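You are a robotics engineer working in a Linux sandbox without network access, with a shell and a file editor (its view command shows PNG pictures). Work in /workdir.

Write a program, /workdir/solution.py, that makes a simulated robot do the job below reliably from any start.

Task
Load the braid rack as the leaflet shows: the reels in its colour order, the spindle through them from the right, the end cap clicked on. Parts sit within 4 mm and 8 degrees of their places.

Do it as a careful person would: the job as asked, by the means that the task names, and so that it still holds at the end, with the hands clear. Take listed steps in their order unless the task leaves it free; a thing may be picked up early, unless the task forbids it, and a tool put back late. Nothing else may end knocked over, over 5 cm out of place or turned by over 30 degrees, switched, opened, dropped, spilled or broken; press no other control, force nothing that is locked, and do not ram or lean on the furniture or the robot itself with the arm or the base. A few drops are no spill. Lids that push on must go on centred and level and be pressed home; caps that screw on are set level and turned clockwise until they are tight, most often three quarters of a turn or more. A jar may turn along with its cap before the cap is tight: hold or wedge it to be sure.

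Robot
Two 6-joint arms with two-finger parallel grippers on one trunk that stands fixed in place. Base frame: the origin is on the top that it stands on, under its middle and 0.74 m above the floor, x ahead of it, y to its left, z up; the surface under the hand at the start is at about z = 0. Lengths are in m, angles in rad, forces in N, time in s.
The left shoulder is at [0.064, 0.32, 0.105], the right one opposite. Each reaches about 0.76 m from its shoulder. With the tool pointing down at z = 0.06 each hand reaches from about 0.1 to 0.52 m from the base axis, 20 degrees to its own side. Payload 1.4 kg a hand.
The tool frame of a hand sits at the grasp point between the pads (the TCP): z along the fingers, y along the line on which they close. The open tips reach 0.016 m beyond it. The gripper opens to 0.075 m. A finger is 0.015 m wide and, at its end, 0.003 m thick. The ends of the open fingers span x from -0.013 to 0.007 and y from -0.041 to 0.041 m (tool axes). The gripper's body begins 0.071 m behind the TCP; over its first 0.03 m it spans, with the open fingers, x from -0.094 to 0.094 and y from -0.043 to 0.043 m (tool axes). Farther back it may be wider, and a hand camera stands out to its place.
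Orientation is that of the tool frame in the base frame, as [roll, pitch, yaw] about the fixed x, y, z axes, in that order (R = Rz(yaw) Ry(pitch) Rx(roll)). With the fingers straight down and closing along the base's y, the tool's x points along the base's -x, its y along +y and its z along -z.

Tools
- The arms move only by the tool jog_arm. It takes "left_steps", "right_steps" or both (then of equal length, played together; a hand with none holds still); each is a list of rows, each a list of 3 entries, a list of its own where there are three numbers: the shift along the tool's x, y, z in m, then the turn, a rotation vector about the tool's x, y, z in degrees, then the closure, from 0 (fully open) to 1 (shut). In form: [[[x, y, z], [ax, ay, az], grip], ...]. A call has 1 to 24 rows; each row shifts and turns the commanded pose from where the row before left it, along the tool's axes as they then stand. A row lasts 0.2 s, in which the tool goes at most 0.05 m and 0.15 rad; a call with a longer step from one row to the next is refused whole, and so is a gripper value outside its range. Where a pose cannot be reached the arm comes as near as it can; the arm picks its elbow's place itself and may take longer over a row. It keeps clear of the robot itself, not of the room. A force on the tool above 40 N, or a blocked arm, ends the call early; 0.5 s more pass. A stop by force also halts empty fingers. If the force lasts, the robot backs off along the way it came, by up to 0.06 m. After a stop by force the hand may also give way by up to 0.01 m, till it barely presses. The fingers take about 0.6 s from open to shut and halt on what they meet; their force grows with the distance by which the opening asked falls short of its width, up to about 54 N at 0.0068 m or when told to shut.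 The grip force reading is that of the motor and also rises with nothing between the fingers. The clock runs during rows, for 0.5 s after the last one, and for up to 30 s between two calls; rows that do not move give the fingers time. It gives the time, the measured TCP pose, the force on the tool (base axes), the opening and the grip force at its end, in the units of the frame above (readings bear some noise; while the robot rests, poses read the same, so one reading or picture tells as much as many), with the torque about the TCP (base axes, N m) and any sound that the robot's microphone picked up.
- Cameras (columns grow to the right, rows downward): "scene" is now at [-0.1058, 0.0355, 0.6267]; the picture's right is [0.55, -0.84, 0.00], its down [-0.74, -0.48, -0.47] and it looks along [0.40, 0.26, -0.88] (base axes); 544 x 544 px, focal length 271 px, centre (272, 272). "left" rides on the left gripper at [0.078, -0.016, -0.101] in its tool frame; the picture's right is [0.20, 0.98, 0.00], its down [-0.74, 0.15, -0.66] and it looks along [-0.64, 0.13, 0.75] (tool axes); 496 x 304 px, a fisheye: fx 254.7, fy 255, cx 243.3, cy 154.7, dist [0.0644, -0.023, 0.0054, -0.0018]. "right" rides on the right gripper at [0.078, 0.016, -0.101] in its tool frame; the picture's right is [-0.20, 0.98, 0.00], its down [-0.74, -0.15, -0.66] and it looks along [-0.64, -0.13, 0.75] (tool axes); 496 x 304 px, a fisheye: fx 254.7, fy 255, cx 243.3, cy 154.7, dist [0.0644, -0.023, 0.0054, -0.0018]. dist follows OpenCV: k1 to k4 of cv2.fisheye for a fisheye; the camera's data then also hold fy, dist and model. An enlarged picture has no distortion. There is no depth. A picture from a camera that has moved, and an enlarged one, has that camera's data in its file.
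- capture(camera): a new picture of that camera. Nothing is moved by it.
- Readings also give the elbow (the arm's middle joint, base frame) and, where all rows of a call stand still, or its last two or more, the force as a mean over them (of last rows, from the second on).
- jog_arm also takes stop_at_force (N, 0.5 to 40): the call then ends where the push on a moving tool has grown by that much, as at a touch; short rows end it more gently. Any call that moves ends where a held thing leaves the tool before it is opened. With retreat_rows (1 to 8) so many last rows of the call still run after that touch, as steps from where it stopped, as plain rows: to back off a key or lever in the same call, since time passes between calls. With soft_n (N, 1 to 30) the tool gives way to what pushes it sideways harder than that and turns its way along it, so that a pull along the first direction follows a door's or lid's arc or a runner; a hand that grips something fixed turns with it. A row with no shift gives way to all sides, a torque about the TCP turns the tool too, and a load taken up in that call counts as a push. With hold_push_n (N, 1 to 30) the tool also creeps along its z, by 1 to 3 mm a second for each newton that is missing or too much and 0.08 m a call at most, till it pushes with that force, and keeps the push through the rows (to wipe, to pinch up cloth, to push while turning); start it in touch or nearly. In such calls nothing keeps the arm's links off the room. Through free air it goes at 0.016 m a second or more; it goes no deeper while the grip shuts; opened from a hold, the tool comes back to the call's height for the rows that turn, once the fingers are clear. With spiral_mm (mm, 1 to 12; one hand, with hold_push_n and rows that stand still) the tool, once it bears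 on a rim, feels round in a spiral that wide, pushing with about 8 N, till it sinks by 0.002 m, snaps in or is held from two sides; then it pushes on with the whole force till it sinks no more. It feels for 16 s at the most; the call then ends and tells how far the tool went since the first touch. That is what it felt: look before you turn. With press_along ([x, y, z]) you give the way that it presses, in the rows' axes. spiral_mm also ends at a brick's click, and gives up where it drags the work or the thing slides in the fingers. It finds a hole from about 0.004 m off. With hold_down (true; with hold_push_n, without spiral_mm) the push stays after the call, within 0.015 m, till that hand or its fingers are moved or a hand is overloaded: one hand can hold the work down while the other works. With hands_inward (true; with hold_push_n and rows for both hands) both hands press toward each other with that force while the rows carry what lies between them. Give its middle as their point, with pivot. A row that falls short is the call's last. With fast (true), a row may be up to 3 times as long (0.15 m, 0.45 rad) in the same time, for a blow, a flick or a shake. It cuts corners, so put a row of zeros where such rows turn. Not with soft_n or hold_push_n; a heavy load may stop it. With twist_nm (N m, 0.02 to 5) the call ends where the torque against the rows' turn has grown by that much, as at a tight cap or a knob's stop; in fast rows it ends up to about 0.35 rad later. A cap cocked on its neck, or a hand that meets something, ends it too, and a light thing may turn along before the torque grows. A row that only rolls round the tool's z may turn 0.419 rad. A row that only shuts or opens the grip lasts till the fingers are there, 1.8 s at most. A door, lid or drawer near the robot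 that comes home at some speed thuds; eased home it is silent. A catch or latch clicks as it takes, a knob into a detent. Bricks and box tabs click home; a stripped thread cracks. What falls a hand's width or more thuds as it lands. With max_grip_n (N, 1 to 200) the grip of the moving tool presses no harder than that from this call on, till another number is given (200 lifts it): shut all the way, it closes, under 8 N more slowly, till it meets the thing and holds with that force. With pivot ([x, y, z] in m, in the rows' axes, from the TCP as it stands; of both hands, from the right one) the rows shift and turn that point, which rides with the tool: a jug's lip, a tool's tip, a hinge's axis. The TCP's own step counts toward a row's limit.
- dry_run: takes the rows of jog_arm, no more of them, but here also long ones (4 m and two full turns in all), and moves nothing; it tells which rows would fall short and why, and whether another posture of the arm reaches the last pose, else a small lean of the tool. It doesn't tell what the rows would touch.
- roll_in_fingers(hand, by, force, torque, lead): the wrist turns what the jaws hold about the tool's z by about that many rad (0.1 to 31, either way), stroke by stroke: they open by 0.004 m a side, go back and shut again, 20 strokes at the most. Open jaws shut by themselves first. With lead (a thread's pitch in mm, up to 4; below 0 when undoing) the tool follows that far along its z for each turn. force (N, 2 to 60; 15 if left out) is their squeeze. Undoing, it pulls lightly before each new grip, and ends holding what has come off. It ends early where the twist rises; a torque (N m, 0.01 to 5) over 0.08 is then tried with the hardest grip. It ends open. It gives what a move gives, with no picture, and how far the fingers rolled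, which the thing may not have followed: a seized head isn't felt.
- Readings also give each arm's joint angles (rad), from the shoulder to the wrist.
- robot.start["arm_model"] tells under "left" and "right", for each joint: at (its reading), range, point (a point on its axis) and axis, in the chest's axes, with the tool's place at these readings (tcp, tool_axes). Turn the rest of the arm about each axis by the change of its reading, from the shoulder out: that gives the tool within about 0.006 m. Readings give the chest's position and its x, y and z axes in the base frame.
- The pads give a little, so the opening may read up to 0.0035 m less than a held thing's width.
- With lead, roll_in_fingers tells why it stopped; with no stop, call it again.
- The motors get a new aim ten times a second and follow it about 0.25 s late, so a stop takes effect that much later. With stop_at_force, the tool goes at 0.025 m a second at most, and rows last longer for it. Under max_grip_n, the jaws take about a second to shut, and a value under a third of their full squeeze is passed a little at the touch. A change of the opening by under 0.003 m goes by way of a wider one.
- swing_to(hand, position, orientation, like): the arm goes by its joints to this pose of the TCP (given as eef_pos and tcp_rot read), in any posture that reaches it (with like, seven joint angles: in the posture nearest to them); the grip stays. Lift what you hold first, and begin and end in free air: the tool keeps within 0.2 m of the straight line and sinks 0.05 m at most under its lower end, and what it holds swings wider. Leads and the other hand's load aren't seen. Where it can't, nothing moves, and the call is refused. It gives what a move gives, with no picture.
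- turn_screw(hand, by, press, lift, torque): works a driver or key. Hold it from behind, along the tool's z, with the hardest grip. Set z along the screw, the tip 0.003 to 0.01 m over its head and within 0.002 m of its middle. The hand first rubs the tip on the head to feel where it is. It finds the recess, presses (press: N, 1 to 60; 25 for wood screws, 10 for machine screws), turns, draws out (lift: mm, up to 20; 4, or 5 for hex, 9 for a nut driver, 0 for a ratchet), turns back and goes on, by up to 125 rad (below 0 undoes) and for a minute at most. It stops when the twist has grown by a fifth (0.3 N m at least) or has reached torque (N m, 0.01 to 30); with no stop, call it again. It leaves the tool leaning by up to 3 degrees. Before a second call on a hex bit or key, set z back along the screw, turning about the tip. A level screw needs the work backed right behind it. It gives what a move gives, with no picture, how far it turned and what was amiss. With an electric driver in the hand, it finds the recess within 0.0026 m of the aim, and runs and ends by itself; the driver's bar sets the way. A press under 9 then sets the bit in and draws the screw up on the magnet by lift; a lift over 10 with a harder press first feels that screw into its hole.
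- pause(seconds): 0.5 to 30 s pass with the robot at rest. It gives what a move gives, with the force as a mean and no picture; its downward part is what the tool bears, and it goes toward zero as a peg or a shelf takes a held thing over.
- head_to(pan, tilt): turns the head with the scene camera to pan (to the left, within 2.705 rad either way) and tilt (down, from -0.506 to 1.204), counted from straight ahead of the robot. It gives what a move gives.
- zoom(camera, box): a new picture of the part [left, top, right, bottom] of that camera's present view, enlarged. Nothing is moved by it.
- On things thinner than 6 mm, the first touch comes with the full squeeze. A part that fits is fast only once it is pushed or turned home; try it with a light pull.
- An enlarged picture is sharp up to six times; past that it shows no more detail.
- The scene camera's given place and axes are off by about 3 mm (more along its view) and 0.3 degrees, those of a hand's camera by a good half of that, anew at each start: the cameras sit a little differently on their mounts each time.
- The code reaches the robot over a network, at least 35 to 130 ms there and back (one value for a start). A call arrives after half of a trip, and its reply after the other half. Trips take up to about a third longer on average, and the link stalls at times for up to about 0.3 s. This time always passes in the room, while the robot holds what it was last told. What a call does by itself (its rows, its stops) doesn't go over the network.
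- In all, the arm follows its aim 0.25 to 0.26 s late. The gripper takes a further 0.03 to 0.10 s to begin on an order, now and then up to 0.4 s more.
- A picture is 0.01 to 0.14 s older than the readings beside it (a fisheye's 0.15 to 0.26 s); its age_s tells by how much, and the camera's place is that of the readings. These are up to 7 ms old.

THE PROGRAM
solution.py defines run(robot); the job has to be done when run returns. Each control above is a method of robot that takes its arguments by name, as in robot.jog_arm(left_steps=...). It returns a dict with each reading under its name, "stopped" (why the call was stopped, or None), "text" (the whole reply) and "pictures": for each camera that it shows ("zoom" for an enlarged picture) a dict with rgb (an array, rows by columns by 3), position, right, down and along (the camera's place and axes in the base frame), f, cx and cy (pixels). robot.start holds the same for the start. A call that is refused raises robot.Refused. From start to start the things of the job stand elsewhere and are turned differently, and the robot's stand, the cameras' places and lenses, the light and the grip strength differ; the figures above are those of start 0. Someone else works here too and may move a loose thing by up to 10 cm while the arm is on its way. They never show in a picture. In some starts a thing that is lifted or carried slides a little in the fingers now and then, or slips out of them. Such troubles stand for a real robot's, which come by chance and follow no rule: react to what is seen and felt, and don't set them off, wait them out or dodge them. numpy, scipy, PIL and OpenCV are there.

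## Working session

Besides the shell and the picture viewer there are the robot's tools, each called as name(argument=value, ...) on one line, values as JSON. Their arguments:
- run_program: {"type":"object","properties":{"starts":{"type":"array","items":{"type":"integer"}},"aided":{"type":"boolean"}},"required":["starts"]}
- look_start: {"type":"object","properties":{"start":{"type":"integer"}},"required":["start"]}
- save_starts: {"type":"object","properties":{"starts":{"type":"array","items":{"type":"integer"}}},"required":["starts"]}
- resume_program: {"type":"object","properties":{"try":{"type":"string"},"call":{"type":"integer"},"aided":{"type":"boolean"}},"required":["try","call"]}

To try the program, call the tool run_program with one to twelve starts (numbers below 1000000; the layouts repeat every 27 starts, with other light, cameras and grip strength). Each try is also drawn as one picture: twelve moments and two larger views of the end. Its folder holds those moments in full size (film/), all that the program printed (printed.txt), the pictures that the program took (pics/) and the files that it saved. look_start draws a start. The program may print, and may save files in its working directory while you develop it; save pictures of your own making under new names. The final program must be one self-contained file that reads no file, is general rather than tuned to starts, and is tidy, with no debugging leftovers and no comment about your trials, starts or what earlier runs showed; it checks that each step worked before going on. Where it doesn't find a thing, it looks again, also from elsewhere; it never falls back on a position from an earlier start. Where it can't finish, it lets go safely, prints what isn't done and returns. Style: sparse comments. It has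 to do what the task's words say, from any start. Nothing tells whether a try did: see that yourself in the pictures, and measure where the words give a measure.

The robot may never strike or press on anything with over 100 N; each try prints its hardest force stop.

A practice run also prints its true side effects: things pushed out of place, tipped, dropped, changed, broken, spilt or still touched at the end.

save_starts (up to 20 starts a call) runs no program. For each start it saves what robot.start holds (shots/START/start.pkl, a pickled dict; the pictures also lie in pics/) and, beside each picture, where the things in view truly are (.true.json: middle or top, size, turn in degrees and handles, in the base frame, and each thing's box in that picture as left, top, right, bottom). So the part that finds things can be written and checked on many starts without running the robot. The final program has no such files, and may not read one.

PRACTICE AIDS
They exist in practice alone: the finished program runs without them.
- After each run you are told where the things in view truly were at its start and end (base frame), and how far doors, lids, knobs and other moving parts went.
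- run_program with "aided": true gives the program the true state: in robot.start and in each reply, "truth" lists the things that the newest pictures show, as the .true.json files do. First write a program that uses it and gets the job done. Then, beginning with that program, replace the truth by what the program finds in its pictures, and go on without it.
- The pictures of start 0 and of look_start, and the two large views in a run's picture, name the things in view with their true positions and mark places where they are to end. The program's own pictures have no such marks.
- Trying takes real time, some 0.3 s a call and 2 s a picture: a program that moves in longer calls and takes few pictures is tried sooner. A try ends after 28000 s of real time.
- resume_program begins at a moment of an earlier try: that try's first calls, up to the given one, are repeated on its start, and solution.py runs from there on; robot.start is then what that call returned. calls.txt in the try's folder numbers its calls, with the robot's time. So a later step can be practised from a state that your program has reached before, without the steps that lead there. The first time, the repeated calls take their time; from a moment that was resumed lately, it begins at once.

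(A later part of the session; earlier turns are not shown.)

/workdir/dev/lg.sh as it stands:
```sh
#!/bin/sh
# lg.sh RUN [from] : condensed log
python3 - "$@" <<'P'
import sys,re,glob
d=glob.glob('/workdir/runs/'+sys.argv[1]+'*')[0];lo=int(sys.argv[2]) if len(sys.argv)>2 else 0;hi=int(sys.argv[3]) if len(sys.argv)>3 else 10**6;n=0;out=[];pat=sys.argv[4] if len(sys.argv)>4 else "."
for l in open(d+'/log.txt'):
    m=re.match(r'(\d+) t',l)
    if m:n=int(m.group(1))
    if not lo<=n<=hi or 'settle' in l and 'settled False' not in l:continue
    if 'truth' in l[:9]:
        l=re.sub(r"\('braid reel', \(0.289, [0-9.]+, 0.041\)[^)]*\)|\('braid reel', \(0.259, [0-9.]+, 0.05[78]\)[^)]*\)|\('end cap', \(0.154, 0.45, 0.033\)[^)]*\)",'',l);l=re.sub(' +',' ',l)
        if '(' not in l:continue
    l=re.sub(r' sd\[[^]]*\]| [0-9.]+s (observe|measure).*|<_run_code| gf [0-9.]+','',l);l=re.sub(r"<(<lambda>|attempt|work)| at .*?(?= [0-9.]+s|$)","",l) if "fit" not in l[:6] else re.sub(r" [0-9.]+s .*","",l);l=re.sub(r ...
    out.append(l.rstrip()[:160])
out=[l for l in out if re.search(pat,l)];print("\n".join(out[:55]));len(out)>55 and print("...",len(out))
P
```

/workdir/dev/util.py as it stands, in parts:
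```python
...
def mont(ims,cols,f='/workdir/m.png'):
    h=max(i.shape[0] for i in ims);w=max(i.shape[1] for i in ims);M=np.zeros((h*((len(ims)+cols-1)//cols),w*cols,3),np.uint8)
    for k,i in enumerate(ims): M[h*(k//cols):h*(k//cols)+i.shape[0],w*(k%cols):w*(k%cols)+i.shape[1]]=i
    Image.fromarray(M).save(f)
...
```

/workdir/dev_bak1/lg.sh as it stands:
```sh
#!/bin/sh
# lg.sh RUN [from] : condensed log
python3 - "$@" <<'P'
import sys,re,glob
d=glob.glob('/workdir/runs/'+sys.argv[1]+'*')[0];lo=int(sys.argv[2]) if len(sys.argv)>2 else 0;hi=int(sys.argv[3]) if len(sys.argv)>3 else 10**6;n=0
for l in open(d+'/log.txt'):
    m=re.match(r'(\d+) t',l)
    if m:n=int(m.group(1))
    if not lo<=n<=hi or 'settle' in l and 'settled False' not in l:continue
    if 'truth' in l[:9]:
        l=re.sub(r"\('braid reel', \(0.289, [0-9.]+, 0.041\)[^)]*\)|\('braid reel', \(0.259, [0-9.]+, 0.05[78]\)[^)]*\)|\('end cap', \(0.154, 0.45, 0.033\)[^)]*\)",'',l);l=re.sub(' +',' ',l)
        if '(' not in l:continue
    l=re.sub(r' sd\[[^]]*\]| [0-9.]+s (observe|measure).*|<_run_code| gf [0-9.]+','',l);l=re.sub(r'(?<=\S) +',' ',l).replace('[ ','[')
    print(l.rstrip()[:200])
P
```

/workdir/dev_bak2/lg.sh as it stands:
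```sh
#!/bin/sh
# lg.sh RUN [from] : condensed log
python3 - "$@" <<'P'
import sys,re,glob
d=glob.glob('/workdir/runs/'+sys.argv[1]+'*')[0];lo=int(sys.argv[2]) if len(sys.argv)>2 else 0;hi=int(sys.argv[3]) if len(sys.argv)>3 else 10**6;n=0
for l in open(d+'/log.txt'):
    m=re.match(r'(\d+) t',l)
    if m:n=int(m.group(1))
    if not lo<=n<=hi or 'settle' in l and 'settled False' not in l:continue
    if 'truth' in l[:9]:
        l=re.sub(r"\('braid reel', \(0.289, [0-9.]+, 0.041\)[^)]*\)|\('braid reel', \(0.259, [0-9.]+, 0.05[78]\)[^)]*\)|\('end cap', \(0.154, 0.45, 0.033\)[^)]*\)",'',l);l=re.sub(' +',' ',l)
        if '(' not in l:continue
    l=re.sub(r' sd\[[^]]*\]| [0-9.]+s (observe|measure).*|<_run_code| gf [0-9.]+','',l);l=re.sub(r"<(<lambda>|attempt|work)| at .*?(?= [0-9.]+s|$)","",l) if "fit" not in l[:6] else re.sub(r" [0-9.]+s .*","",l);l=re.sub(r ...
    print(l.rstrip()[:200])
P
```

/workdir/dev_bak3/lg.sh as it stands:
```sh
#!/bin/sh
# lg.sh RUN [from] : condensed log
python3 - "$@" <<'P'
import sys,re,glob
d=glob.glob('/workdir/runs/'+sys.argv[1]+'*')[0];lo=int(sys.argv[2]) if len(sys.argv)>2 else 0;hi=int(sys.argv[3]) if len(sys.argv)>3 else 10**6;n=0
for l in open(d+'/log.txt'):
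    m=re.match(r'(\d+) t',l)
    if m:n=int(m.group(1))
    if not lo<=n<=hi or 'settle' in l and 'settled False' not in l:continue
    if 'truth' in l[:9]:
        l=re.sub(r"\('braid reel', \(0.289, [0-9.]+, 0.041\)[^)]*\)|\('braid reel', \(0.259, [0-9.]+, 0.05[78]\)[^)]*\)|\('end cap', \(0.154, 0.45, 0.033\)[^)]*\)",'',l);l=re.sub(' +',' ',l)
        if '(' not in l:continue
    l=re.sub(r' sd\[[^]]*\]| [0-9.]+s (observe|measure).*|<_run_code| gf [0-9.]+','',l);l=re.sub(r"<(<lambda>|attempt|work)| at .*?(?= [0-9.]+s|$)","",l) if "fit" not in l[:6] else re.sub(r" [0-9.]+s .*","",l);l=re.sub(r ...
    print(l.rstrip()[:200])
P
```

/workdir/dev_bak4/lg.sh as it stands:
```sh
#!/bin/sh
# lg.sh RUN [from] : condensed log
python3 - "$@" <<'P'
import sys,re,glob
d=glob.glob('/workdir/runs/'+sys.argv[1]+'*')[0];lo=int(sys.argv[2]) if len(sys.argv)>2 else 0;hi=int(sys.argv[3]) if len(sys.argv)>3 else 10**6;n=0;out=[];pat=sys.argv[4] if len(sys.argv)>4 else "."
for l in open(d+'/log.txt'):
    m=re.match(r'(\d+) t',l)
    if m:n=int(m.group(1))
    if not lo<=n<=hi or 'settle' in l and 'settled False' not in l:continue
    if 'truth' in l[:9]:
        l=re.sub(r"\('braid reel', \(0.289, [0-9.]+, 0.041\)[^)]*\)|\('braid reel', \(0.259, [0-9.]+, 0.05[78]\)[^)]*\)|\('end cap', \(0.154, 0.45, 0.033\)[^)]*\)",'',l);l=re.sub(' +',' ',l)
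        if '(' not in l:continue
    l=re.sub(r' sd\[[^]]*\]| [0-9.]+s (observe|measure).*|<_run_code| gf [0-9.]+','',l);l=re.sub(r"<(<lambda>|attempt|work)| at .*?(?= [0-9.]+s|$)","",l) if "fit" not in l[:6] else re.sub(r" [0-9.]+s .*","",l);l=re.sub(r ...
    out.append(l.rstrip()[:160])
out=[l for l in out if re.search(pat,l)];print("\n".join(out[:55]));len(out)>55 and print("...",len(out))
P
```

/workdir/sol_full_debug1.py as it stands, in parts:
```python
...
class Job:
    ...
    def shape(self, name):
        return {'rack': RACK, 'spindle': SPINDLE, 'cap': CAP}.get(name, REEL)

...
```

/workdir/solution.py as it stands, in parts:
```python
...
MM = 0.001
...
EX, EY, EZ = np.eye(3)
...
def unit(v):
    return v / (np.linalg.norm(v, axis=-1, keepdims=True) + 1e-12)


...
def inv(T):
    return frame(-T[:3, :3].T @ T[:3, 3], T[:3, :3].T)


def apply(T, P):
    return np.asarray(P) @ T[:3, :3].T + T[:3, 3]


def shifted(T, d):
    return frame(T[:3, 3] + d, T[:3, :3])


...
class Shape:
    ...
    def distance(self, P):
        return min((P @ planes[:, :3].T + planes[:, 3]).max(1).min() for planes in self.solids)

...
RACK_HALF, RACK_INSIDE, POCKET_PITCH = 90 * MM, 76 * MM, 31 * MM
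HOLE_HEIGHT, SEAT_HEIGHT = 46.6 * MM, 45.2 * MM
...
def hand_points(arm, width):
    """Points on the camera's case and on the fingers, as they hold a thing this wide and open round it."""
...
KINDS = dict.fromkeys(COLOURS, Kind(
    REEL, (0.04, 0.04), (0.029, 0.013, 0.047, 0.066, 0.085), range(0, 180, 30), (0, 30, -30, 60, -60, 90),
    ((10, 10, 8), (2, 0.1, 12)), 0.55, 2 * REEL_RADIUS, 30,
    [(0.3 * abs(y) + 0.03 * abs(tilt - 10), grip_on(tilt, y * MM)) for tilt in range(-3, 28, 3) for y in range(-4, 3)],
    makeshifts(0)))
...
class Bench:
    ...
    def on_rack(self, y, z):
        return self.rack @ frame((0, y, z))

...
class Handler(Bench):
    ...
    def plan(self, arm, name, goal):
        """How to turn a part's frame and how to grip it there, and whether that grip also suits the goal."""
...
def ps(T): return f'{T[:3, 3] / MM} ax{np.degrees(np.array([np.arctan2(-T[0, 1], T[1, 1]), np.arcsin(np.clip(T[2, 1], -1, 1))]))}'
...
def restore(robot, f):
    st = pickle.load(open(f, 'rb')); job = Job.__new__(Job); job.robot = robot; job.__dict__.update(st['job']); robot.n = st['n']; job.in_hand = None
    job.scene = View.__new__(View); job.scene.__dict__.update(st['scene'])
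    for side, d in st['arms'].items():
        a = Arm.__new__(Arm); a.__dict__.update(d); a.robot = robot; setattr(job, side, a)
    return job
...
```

View /workdir/runs/030_start101/film.png

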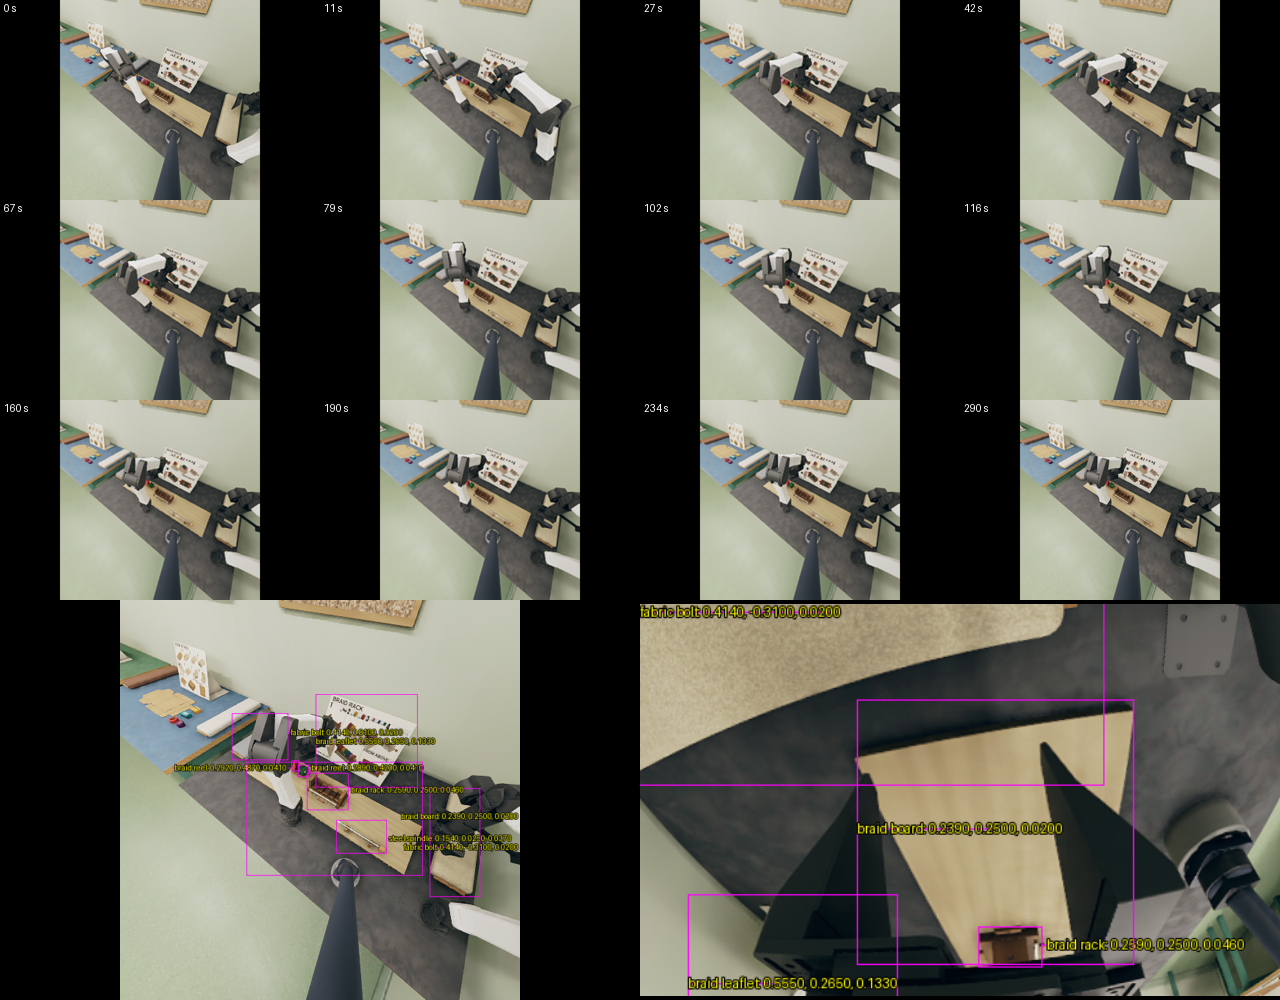

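```bash
cd /workdir; grep -n '!! 56\|!! 63' runs/030_start101/log.txt | cut -c1-700; sed -n 54,58p runs/030_start101/calls.txt | cut -c1-400; python3 - <<'E'
exec(open('dev/util.py').read())
d='runs/030_start101/'
ims=[np.array(Image.open(d+f).resize((500,500))) for f in ('fit043_reel.jpg','fit045_reel.jpg','fit047_reel.jpg')]
fs=sorted(glob.glob(d+'film/*'));print(fs)
mont(ims,3)
E
```

```text
70:  !! 56 stopped in row 4 (left hand): the force on the tool changed by as much as was asked; the commanded pose now lies on the row's line, as far along as the tool got ["stopped in row 4 (left hand): the force on the tool changed by as much as was asked; the commanded pose now lies on the row's line, as far along as the tool got"]
81:  !! 63 stopped in row 6 (left hand): the force on the tool changed by as much as was asked; the commanded pose now lies on the row's line, as far along as the tool got ["stopped in row 6 (left hand): the force on the tool changed by as much as was asked; the commanded pose now lies on the row's line, as far along as the tool got"]
54 151.3 s jog_arm
55 151.3 s zoom
56 156.8 s jog_arm
57 157.5 s swing_to
58 158.5 s jog_arm
['runs/030_start101/film/00_0s.png', 'runs/030_start101/film/01_11s.png', 'runs/030_start101/film/02_27s.png', 'runs/030_start101/film/03_42s.png', 'runs/030_start101/film/04_67s.png', 'runs/030_start101/film/05_79s.png', 'runs/030_start101/film/06_102s.png', 'runs/030_start101/film/07_116s.png', 'runs/030_start101/film/08_160s.png', 'runs/030_start101/film/09_190s.png', 'runs/030_start101/film/10_234s.png', 'runs/030_start101/film/11_290s.png']
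```

View /workdir/m.png

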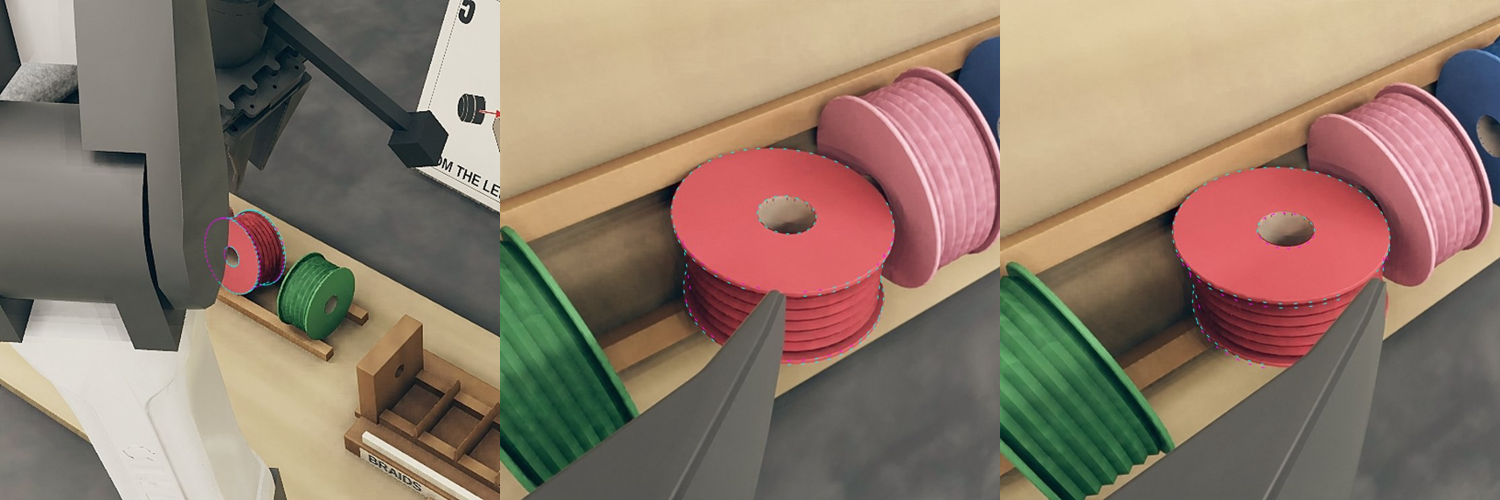

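```bash
cd /workdir; cat dev/t_plan.py; cat > /tmp/t1.py <<'E'
import sys,pickle,os
os.chdir('/tmp')
src=open('/workdir/solution.py').read()
exec(src)
class R: n=0; Refused=Exception
job=restore(R(),'/workdir/runs/030_start101/ck_red.pkl')
p=pickle.load(open('/workdir/runs/030_start101/fit045.pkl','rb'))
job.parts['red']=pickle.load(open('/workdir/runs/030_start101/fit043.pkl','rb'))['pose']
for n,T in job.parts.items(): print(n,ps(T))
seat=job.on_rack(2*POCKET_PITCH,SEAT_HEIGHT)
turn,grip,suits=job.plan(job.left,'red',seat)
goal=p['pose']@turn@grip
print(goal.round(3)*100,suits)
for h in (0.08,0.06,.05,.04,.03,.025,.01,0):
    g=shifted(goal,h*unit(EZ-goal[:3,1]*goal[2,1]))
    P=apply(g,hand_points(job.left,.053))
    print(h,g[:3,3]/MM,{n:round(KINDS[n].shape.distance(apply(inv(T),P))/MM,1) for n,T in job.parts.items() if n in('red','pink','green','rack')},P[:,2].min()/MM)
E
python3 /tmp/t1.py
```

```text
import os,sys,time,pickle
os.chdir('/tmp')
src=''.join(open(f'/workdir/dev/{f}.py').read() for f in ('p1_geom','p2_vision','p3_arm','p4_find','p5_job','p9_debug'))
exec(src)
say=print
class R:
    start=pickle.load(open('/workdir/shots/0/start.pkl','rb'));Refused=ValueError
job=Job(R())
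job.order=['red','yellow','green','blue','pink']
job.parts['rack']=frame((.259,.25,.012))
for n,y in zip(('green','red','pink','blue','yellow'),(.42,.475,.53,.585,.64)): job.parts[n]=frame((.289,y,.041))
job.parts['cap']=frame((.154,.45,.033));job.parts['spindle']=frame((.154,.025,.037))
for a in (job.left,job.right):
    print(a.side,[round(a.solve(job.on_rack(y,z)@grip_on(t))[1],2) for y,z,t in STATIONS[a.side]],[round(a.solve(job.rack@frame((x,y,.115))@grip_on(0))[1],2) for x,y in LOOKOUTS[a.side]], a.solve(job.on_rack(.25 if a.side=='left' else -.48,.115)@grip_on(0))[1])
for k,c in enumerate(job.order):
    seat=job.on_rack((2-k)*POCKET_PITCH,SEAT_HEIGHT)
    print(c,job.plan(job.left,c,seat)[2])
    if c=='green':
        for p,r in (((.2,.5,.025),(90,0,0)),((.17,.25,.025),(90,0,0)),((.27,.05,.025),(90,0,0)),((.2,.55,.0385),(0,0,90)),((.259,.22,.057),(0,0,0)),((.259,.2,.075),(25,0,0)),((.259,.2,.06),(90,0,0)),((.186,.25,.0385),(0,0,0)),((.25,.05,.0385),(0,0,0))):
            old=job.parts[c];job.parts[c]=frame(p,Rotation.from_euler('xyz',r,degrees=True).as_matrix())
            try: print('   ',p,r,job.plan(job.left,c,seat)[2])
            except Trouble: pass
            job.parts[c]=old
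    job.parts[c]=seat
thr=job.on_rack(SPINDLE_HOME-5*MM,HOLE_HEIGHT)
print('spindle',job.plan(job.right,'spindle',thr)[2])
for p,r in (((.2,.025,.020),(-2.3,0,0)),((.2,.025,.020),(-2.3,0,35)),((.2,.025,.020),(-2.3,0,-35))):
    job.parts['spindle']=frame(p,Rotation.from_euler('xyz',r,degrees=True).as_matrix());print('   ',p,r,job.plan(job.right,'spindle',thr)[2])
job.parts['spindle']=thr
print('backstop',job.right.solve(job.on_rack(SPINDLE_HOME,HOLE_HEIGHT)@grip_on(36,-SPINDLE_HALF-7*MM,-3*MM))[1])
home=job.on_rack(CAP_HOME,HOLE_HEIGHT)
print('cap',job.plan(job.left,'cap',home)[2])
for p,r in (((.2,.45,.024),(90,0,0)),((.2,.45,.024),(-90,0,0)),((.2,.45,.024),(0,0,180)),((.2,.45,.024),(0,0,90)),((.2,.45,.024),(0,0,-90))):
    job.parts['cap']=frame(p,Rotation.from_euler('xyz',r,degrees=True).as_matrix());print('   ',p,r,job.plan(job.left,'cap',home)[2])
rack [253.8 253.1   9.8] ax[ 0.3 -0.1]
red [284.2 488.3  41.9] ax[-95.  -22.1]
green [281.5 421.9  41.2] ax[0.3 0. ]
pink [281.3 531.9  40.8] ax[0.1 0.6]
blue [279.5 585.5  41.2] ax[ 0.7 -0.1]
cap [144.8 451.5  29.6] ax[0.8 0. ]
yellow [280.  643.   41.2] ax[0.7 0.6]
[[-94.3  32.6   5.9  27.9]
 [ 27.8  68.1  67.7  48.7]
 [ 18.1  65.5 -73.3   4.8]
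 [  0.    0.    0.  100. ]] True
0.08 [256.9 439.4 108.9] {'rack': np.float64(23.4), 'red': np.float64(35.1), 'green': np.float64(15.6), 'pink': np.float64(50.2)} 70.22375422978324
0.06 [262.5 451.2  93.8] {'rack': np.float64(31.5), 'red': np.float64(21.3), 'green': np.float64(1.9), 'pink': np.float64(37.2)} 55.11505383679731
0.05 [265.3 457.1  86.2] {'rack': np.float64(36.0), 'red': np.float64(14.3), 'green': np.float64(-5.6), 'pink': np.float64(31.3)} 47.56070364030435
0.04 [268.2 463.   78.7] {'rack': np.float64(40.8), 'red': np.float64(7.6), 'green': np.float64(-10.4), 'pink': np.float64(25.5)} 40.006353443811385
0.03 [271.  468.9  71.1] {'rack': np.float64(42.7), 'red': np.float64(2.6), 'green': np.float64(-10.8), 'pink': np.float64(18.6)} 32.45200324731841
0.025 [272.4 471.9  67.4] {'rack': np.float64(40.9), 'red': np.float64(0.1), 'green': np.float64(-11.0), 'pink': np.float64(15.1)} 28.674828149071935
0.01 [276.7 480.7  56. ] {'rack': np.float64(45.8), 'red': np.float64(-0.8), 'green': np.float64(-6.4), 'pink': np.float64(4.7)} 17.343302854332485
0 [279.5 486.6  48.5] {'rack': np.float64(49.4), 'red': np.float64(-0.6), 'green': np.float64(-2.1), 'pink': np.float64(-0.6)} 9.788952657839515
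```

```bash
cd /workdir; grep -n 'TROUBLE\|####' runs/030_start103/log.txt | cut -c1-120; grep -h PLAN runs/030_start100/log.txt | cut -c1-200 | sed 's/np.float64//g'; dev/lg.sh 030_start103 0 400 | grep -n 'held thing' | head -2
```

```text
42:##### checkpoint red call 37
101:##### checkpoint yellow call 74
158:##### checkpoint green call 111
216:##### checkpoint blue call 149
234:TROUBLE it has shifted in the fingers check_hold<check_hold<fetch<load_reel
245:TROUBLE a move ended early: stopped in row 6 (left hand): the held thing left the tool; the commanded pose is now th
267:TROUBLE it lies badly fetch<load_reel<attempt<attempt
298:TROUBLE a move ended early: out of reach follow<play<play<travel
374:##### checkpoint pink call 258
433:##### checkpoint spindle call 295
531:##### checkpoint cap call 359
  PLAN cost 1.4 of 2398 in 0.7s grip [ 0. -3.  0.] z [  0.   45.4 -89.1] x [  0.  -89.1 -45.4] [0, (0.0), 0, 0]
  PLAN cost 0.2 of 2398 in 0.2s grip [0. 0. 0.] z [  0.   30.9 -95.1] x [  0.  -95.1 -30.9] [0, 0, 0, 0]
  PLAN cost 0.3 of 2398 in 0.2s grip [0. 0. 0.] z [  0.   35.8 -93.4] x [  0.  -93.4 -35.8] [0, 0, 0, 0]
  PLAN cost 0.7 of 2398 in 1.0s grip [ 0. -2.  0.] z [  0.   20.8 -97.8] x [  0.  -97.8 -20.8] [0, 0, 0, 0]
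  PLAN cost 2.9 of 2398 in 1.8s grip [ 0. -2.  0.] z [   0.    0. -100.] x [   0. -100.    0.] [(2.0), 0, 0, 0]
  PLAN cost 0.0 of 674 in 0.0s grip [  0. -99.   0.] z [  0.   46.9 -88.3] x [  0.  -88.3 -46.9] [0, 0, 0, 0]
  PLAN cost 0.0 of 667 in 0.0s grip [0.  2.  3.5] z [  0.  -17.4 -98.5] x [  0.  -98.5  17.4] [0, 0, 0, 0]
```

```bash
cd /workdir; sed -n 230,330p runs/030_start103/log.txt | grep -v 'settled True' | sed 's/np.float64//g; s/ sd\[[^]]*\]//; s/ [0-9.]*s [a-z_<]*$//; s/ lag.*F\[/ F[/; s/  */ /g' | cut -c1-170 | grep -v 'settle<\|rack call' | head -70
```

```text
159 t272.9 l move<rise<go_over<fetch tcp[285.6 586.6 140.2] F[-1.1 -0.9 -0.9] gap 52.3 gf 26.8 
160 t276.4 l travel<go_over<fetch<load_reel tcp[257. 212.3 140.5] F[-0.7 -0.7 0.7] gap 52.3 gf 27.0 
 fit091 reel call161 share 0.74 sup 92 chi 4 d[ 0.7 -0.2 -7.3 -4.1 -0. -0.4] at [257.4 216.8 125.6] ax[-1. -4.9]
TROUBLE it has shifted in the fingers check_hold<check_hold<fetch<load_reel
 HOLD blue 4.1deg [-0.3 0.6 6.3]
162 t280.8 l let_go<attempt<attempt<work tcp[255.5 213.3 140.5] F[ 0.1 0.1 -0.6] gap 52.3 gf 26.9 
163 t281.8 l move<rise<put_down<let_go tcp[256.9 213.3 147.9] F[-0.8 0.7 -1.6] gap 52.3 gf 26.7 
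 fit093 reel call164 share 0.72 sup 91 chi 0 d[-0. 0.3 -0.4 -0.3 0. 0.1] at [257.3 218.2 132.6] ax[-1. -4.9]
 PLAN cost 0.5 of 24 in 0.3s grip [255. 33.3 53.7] z [ -0.5 0.3 100. ] x [ 71.2 -70.2 0.5] [0, 0, 0]
165 t287.6 l travel<go_over<put_down<let_go tcp[250.4 25.8 148.8] F[-0.6 0.6 -1.5] gap 52.3 gf 26.8 
 fit095 reel call166 share 0.75 sup 96 chi 0 d[-0. 0. 0.1 0.3 -0. 0. ] at [254.8 29.8 133.9] ax[-43.7 -0.6]
 !! 167 stopped in row 6 (left hand): the held thing left the tool; the commanded pose is now the measured one ['stopped in row 6 (left hand): the held thing left the too
TROUBLE a move ended early: stopped in row 6 (left hand): the held thing left the tool; the commanded pose is now the measured one follow<play<play<move
168 t292.4 l move<bring<put_down<let_go tcp[249.5 28. 80.5] F[-0.2 0.7 -0.5] gap 0.3 gf 0.0 STOPPED
169 t293.4 l let_go<attempt<attempt<work tcp[249.5 28.1 80.6] F[-0.1 0.4 0.1] gap 0.3 gf 0.2 
170 t294.6 l set_grip<release<let_go<attempt tcp[249. 27.8 80.6] F[ 0.4 0.4 -0.4] gap 22.1 gf 0.1 
171 t296.0 l move<rise<release<let_go tcp[251.3 26. 122.7] F[ 0.1 -0.3 -0.8] gap 22.1 gf 0.1 
 fit097 reel call172 share 0.21 sup 14 chi 0 d[-1.2 1.4 -2.8 2.2 0. -2.2] at [257.2 31.4 130.9] ax[-46. 1.6]
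 fit098 reel call172 share 0.16 sup 10 chi 0 d[ 0. 0.1 -0.5 0. -0. 0.2] at [257.3 31.5 130.4] ax[-45.8 1.6]
 fit099 reel call174 share 0.87 sup 120 chi 1 d[ 1. 5.9 -9.8 90.8 -0.1 0.1] at [219.9 13. 36.8] ax[81.6 89.2]
 fit100 reel call174 share 0.87 sup 120 chi 0 d[-0. 0.2 0.1 -0. 0. 0. ] at [219.8 13. 37. ] ax[81.2 89.2]
 PLAN cost 10.8 of 1152 in 0.0s grip [0. 0. 0.] z [ 0. -66.9 -74.3] x [ 0. -74.3 66.9] [0, 0, 0, 0]
175 t312.8 l travel<go_over<pick<fetch tcp[210.2 17.8 120.9] F[-0.9 -1.5 0.6] gap 74.8 gf 0.1 
 fit101 reel call176 share 0.77 sup 75 chi 1 d[ 5.9 0.1 -3. 1.1 -0. 1.5] at [222.8 7.1 37.1] ax[48.1 87.5]
 fit102 reel call176 share 0.72 sup 72 chi 1 d[ 0.1 0.1 -0.2 -0.8 -0. -0.3] at [223. 7. 37.2] ax[35.6 88.3]
177 t318.1 l move<pick<fetch<load_reel tcp[213.1 9.9 66. ] F[-0.3 1. 0.7] gap 74.8 gf 0.2 {'stop_at_force': 18} 
 fit103 reel call179 share 0.58 sup 83 chi 5 d[-2.6 -2.8 1.9 -0.9 0. -0.1] at [221.2 9.5 34.3] ax[ 2.3 88.8]
180 t322.0 l move<pick<fetch<load_reel tcp[213.4 13.8 38.2] F[-0.9 0. 0.5] gap 74.8 gf 0.1 {'stop_at_force': 18} 
183 t326.1 l set_grip<pick<fetch<load_reel tcp[213.6 11.9 38.7] F[ 1. -0.1 0.8] gap 53.2 gf 29.1 {'max_grip_n': 30} 
TROUBLE it lies badly fetch<load_reel<attempt<attempt
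184 t327.1 l let_go<attempt<attempt<work tcp[213.6 11.9 38.6] F[ 0.1 0.6 -0.2] gap 53.2 gf 28.5 
185 t328.9 l move<rise<put_down<let_go tcp[213.8 10. 124.8] F[-0.4 -0.4 -2. ] gap 53.2 gf 29.4 
 fit104 reel call186 share 0.78 sup 71 chi 0 d[-0.6 0.8 -0.7 0.3 -0. -0.3] at [222.2 8. 121.2] ax[15.2 88.4]
 PLAN cost 0.1 of 24 in 0.1s grip [254.4 32.2 53.7] z [ -0.5 0.3 100. ] x [ 96.8 -25.2 0.5] [0, 0, 0]
188 t338.5 l travel<go_over<put_down<let_go tcp[257.3 38.3 140.7] F[-0.6 0.2 -0.5] gap 53.2 gf 29.3 
 fit106 reel call189 share 0.92 sup 83 chi 0 d[ 0.5 -0. 0.5 -0. -0. -0. ] at [256.6 34.8 132.6] ax[-14.9 1. ]
190 t341.4 l move<bring<put_down<let_go tcp[256.9 32.5 80.2] F[-0.8 -2.8 9.7] gap 53.2 gf 29.1 
 settled False [ 0.8 2.9 -7.6] [ 0. -1.3 0.1]
191 t342.4 l slide<put_down<let_go<attempt tcp[257.1 32.3 80.7] F[-1.6 -2.3 3.6] gap 53.2 gf 29.0 
192 t344.8 l set_grip<release<let_go<attempt tcp[256.7 31.8 81.2] F[-0.2 0.5 -1.1] gap 75.0 gf 0.1 
193 t346.2 l move<rise<release<let_go tcp[258. 32.1 127.3] F[-0.6 -0.8 -1.3] gap 75.0 gf 0.0 
 fit108 reel call194 share 0.60 sup 59 chi 2 d[ 3.7 0.6 -11.7 0.3 0. 0.2] at [259.9 27.8 61. ] ax[-14.3 -1.1]
 fit109 reel call194 share 0.55 sup 53 chi 0 d[-0.4 0. -0.5 0.1 0. 0.1] at [259.5 28. 60.5] ax[-14.2 -1. ]
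 fit110 reel call196 share 0.87 sup 112 chi 2 d[-0.1 -0.7 -1.3 0.1 0. 75.8] at [255.3 28.1 45.3] ax[-14.2 0.1]
 fit111 reel call196 share 0.88 sup 111 chi 0 d[-0.1 -0. -0. -0. -0. 0. ] at [255.3 28.1 45.3] ax[-14.1 0. ]
 PLAN cost 0.9 of 2398 in 1.8s grip [ 0. -2. 0.] z [ 0. 15.6 -98.8] x [ 0. -98.8 -15.6] [(0.3), 0, 0, 0]
198 t368.1 l travel<go_over<pick<fetch tcp[255.8 31.8 125.2] F[-1.1 1.5 -1.1] gap 75.0 gf 0.2 
 fit112 reel call199 share 0.86 sup 124 chi 0 d[ 2.7 -2.6 1.2 -1.2 0. -0.9] at [257.3 24.9 46.4] ax[-15. -1.2]
 fit113 reel call199 share 0.86 sup 125 chi 0 d[-0. 0. 0. 0. -0. -0.1] at [257.2 24.9 46.5] ax[-15.1 -1.2]
200 t373.2 l move<pick<fetch<load_reel tcp[257.4 32.3 81.7] F[0.1 0. 0.8] gap 75.0 gf 0.0 {'stop_at_force': 18} 
 fit114 reel call202 share 0.78 sup 108 chi 1 d[-0.4 1.4 -0.8 0. -0. 0.6] at [257.2 26.4 45.6] ax[-14.5 -1.2]
203 t376.9 l move<pick<fetch<load_reel tcp[258. 32.8 54.9] F[-0.2 0.5 1.8] gap 75.0 gf 0.1 {'stop_at_force': 18} 
204 t378.7 l set_grip<pick<fetch<load_reel tcp[258.1 32.1 54.2] F[-0.5 2.3 0.2] gap 53.0 gf 28.8 {'max_grip_n': 30} 
205 t380.5 l move<rise<go_over<fetch tcp[258.9 30.3 140.9] F[-0.1 0.2 -1.5] gap 53.0 gf 28.7 
 !! 207 None ['left hand out of reach, approached as far as the arm can: row 23 (row 23: joint 6 at its end (1 is at the shoulder); short by 0.001 m and 0.122 rad)']
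TROUBLE a move ended early: out of reach follow<play<play<travel
208 t392.4 l travel<go_over<fetch<load_reel tcp[249.8 198.3 138.8] F[-0.3 0.4 0. ] gap 53.0 gf 28.2 STOPPED
209 t393.4 l let_go<attempt<attempt<work tcp[249.5 199.2 138.4] F[0.3 0. 0.6] gap 53.0 gf 28.4 
 fit115 reel call210 share 0.71 sup 90 chi 0 d[ 0.8 -0. 0.7 -0.2 -0. -0.4] at [252.6 204.7 130.8] ax[-5.1 0.2]
 PLAN cost 0.5 of 24 in 0.4s grip [255. 33.3 53.7] z [ -0.5 0.3 100. ] x [ 71.2 -70.2 0.5] [0, 0, 0]
211 t402.5 l travel<go_over<put_down<let_go tcp[257.8 27.4 142.4] F[-0.8 1.8 -1.9] gap 53.0 gf 27.9 
 fit117 reel call212 share 0.72 sup 92 chi 0 d[ 0.1 -0. 0.1 0.2 -0. -0.2] at [262.1 31.3 134.6] ax[-43.8 1.1]
213 t406.3 l move<bring<put_down<let_go tcp[252.7 31.6 74.3] F[-0.1 -0.3 -0.1] gap 53.0 gf 28.5 
215 t408.3 l slide<put_down<let_go<attempt tcp[252.3 28.3 69.4] F[ 0.2 -0.5 0.3] gap 53.0 gf 28.7 
216 t409.3 l slide<put_down<let_go<attempt tcp[252.6 27.5 66.7] F[0.2 1.5 1.3] gap 53.0 gf 28.7 
217 t410.3 l slide<put_down<let_go<attempt tcp[252.6 27.4 64. ] F[0. 0.6 1.1] gap 53.0 gf 28.2 
218 t411.3 l slide<put_down<let_go<attempt tcp[252.7 27.8 60.2] F[-0.2 0.9 1.5] gap 53.0 gf 28.3 
219 t412.3 l slide<put_down<let_go<attempt tcp[252.5 27.5 57.2] F[-0.4 -0.7 0.6] gap 53.0 gf 29.1 
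220 t413.3 l slide<put_down<let_go<attempt tcp[252.3 27.8 54.2] F[-0.1 0.4 1.9] gap 53.0 gf 28.6 
221 t414.2 l slide<put_down<let_go<attempt tcp[252.3 28. 53.7] F[ 0.4 -0.4 9.8] gap 53.0 gf 28.7 
```

```bash
cd /workdir; for d in runs/029_* runs/030_*; do echo $d; grep -h 'HOLD' $d/log.txt | python3 -c "
import sys,re
for l in sys.stdin:
    v=[float(x) for x in re.findall(r'-?\d+\.\d*',l)]
    if v[0]>3 or max(map(abs,v[1:]))>2.8: print('   ',l.strip())" | awk '!s[$2]++'; done; python3 - <<'E'
exec(open('dev/util.py').read())
d='runs/030_start103/'
fs=sorted(glob.glob(d+'film/*'));print([f[-10:] for f in fs])
ims=[np.array(Image.open(d+f).resize((500,500))) for f in ('fit099_reel.jpg','fit103_reel.jpg','fit104_reel.jpg','fit106_reel.jpg','fit107_rack.jpg','fit109_reel.jpg')]
mont(ims,3)
E
```

```text
runs/029_start107
    HOLD pink 0.5deg [-0.2 -0.1  5.4]
runs/029_start108
    HOLD red 16.7deg [-0.1 -0.9  5.3]
    HOLD yellow 3.2deg [-0.2 -1.   3.9]
runs/030_start100
runs/030_start101
runs/030_start102
    HOLD green 2.7deg [-0.2 -0.4  6.2]
    HOLD spindle 2.0deg [ 1.1 -0.4 -5.1]
runs/030_start103
    HOLD blue 4.1deg [-0.3  0.6  6.3]
runs/030_start104
    HOLD spindle 3.2deg [-0.1  0.3 -0.7]
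runs/030_start4
['/00_0s.png', '01_31s.png', '02_54s.png', '3_101s.png', '4_141s.png', '5_180s.png', '6_249s.png', '7_298s.png', '8_412s.png', '9_554s.png', '0_617s.png', '1_696s.png']
```

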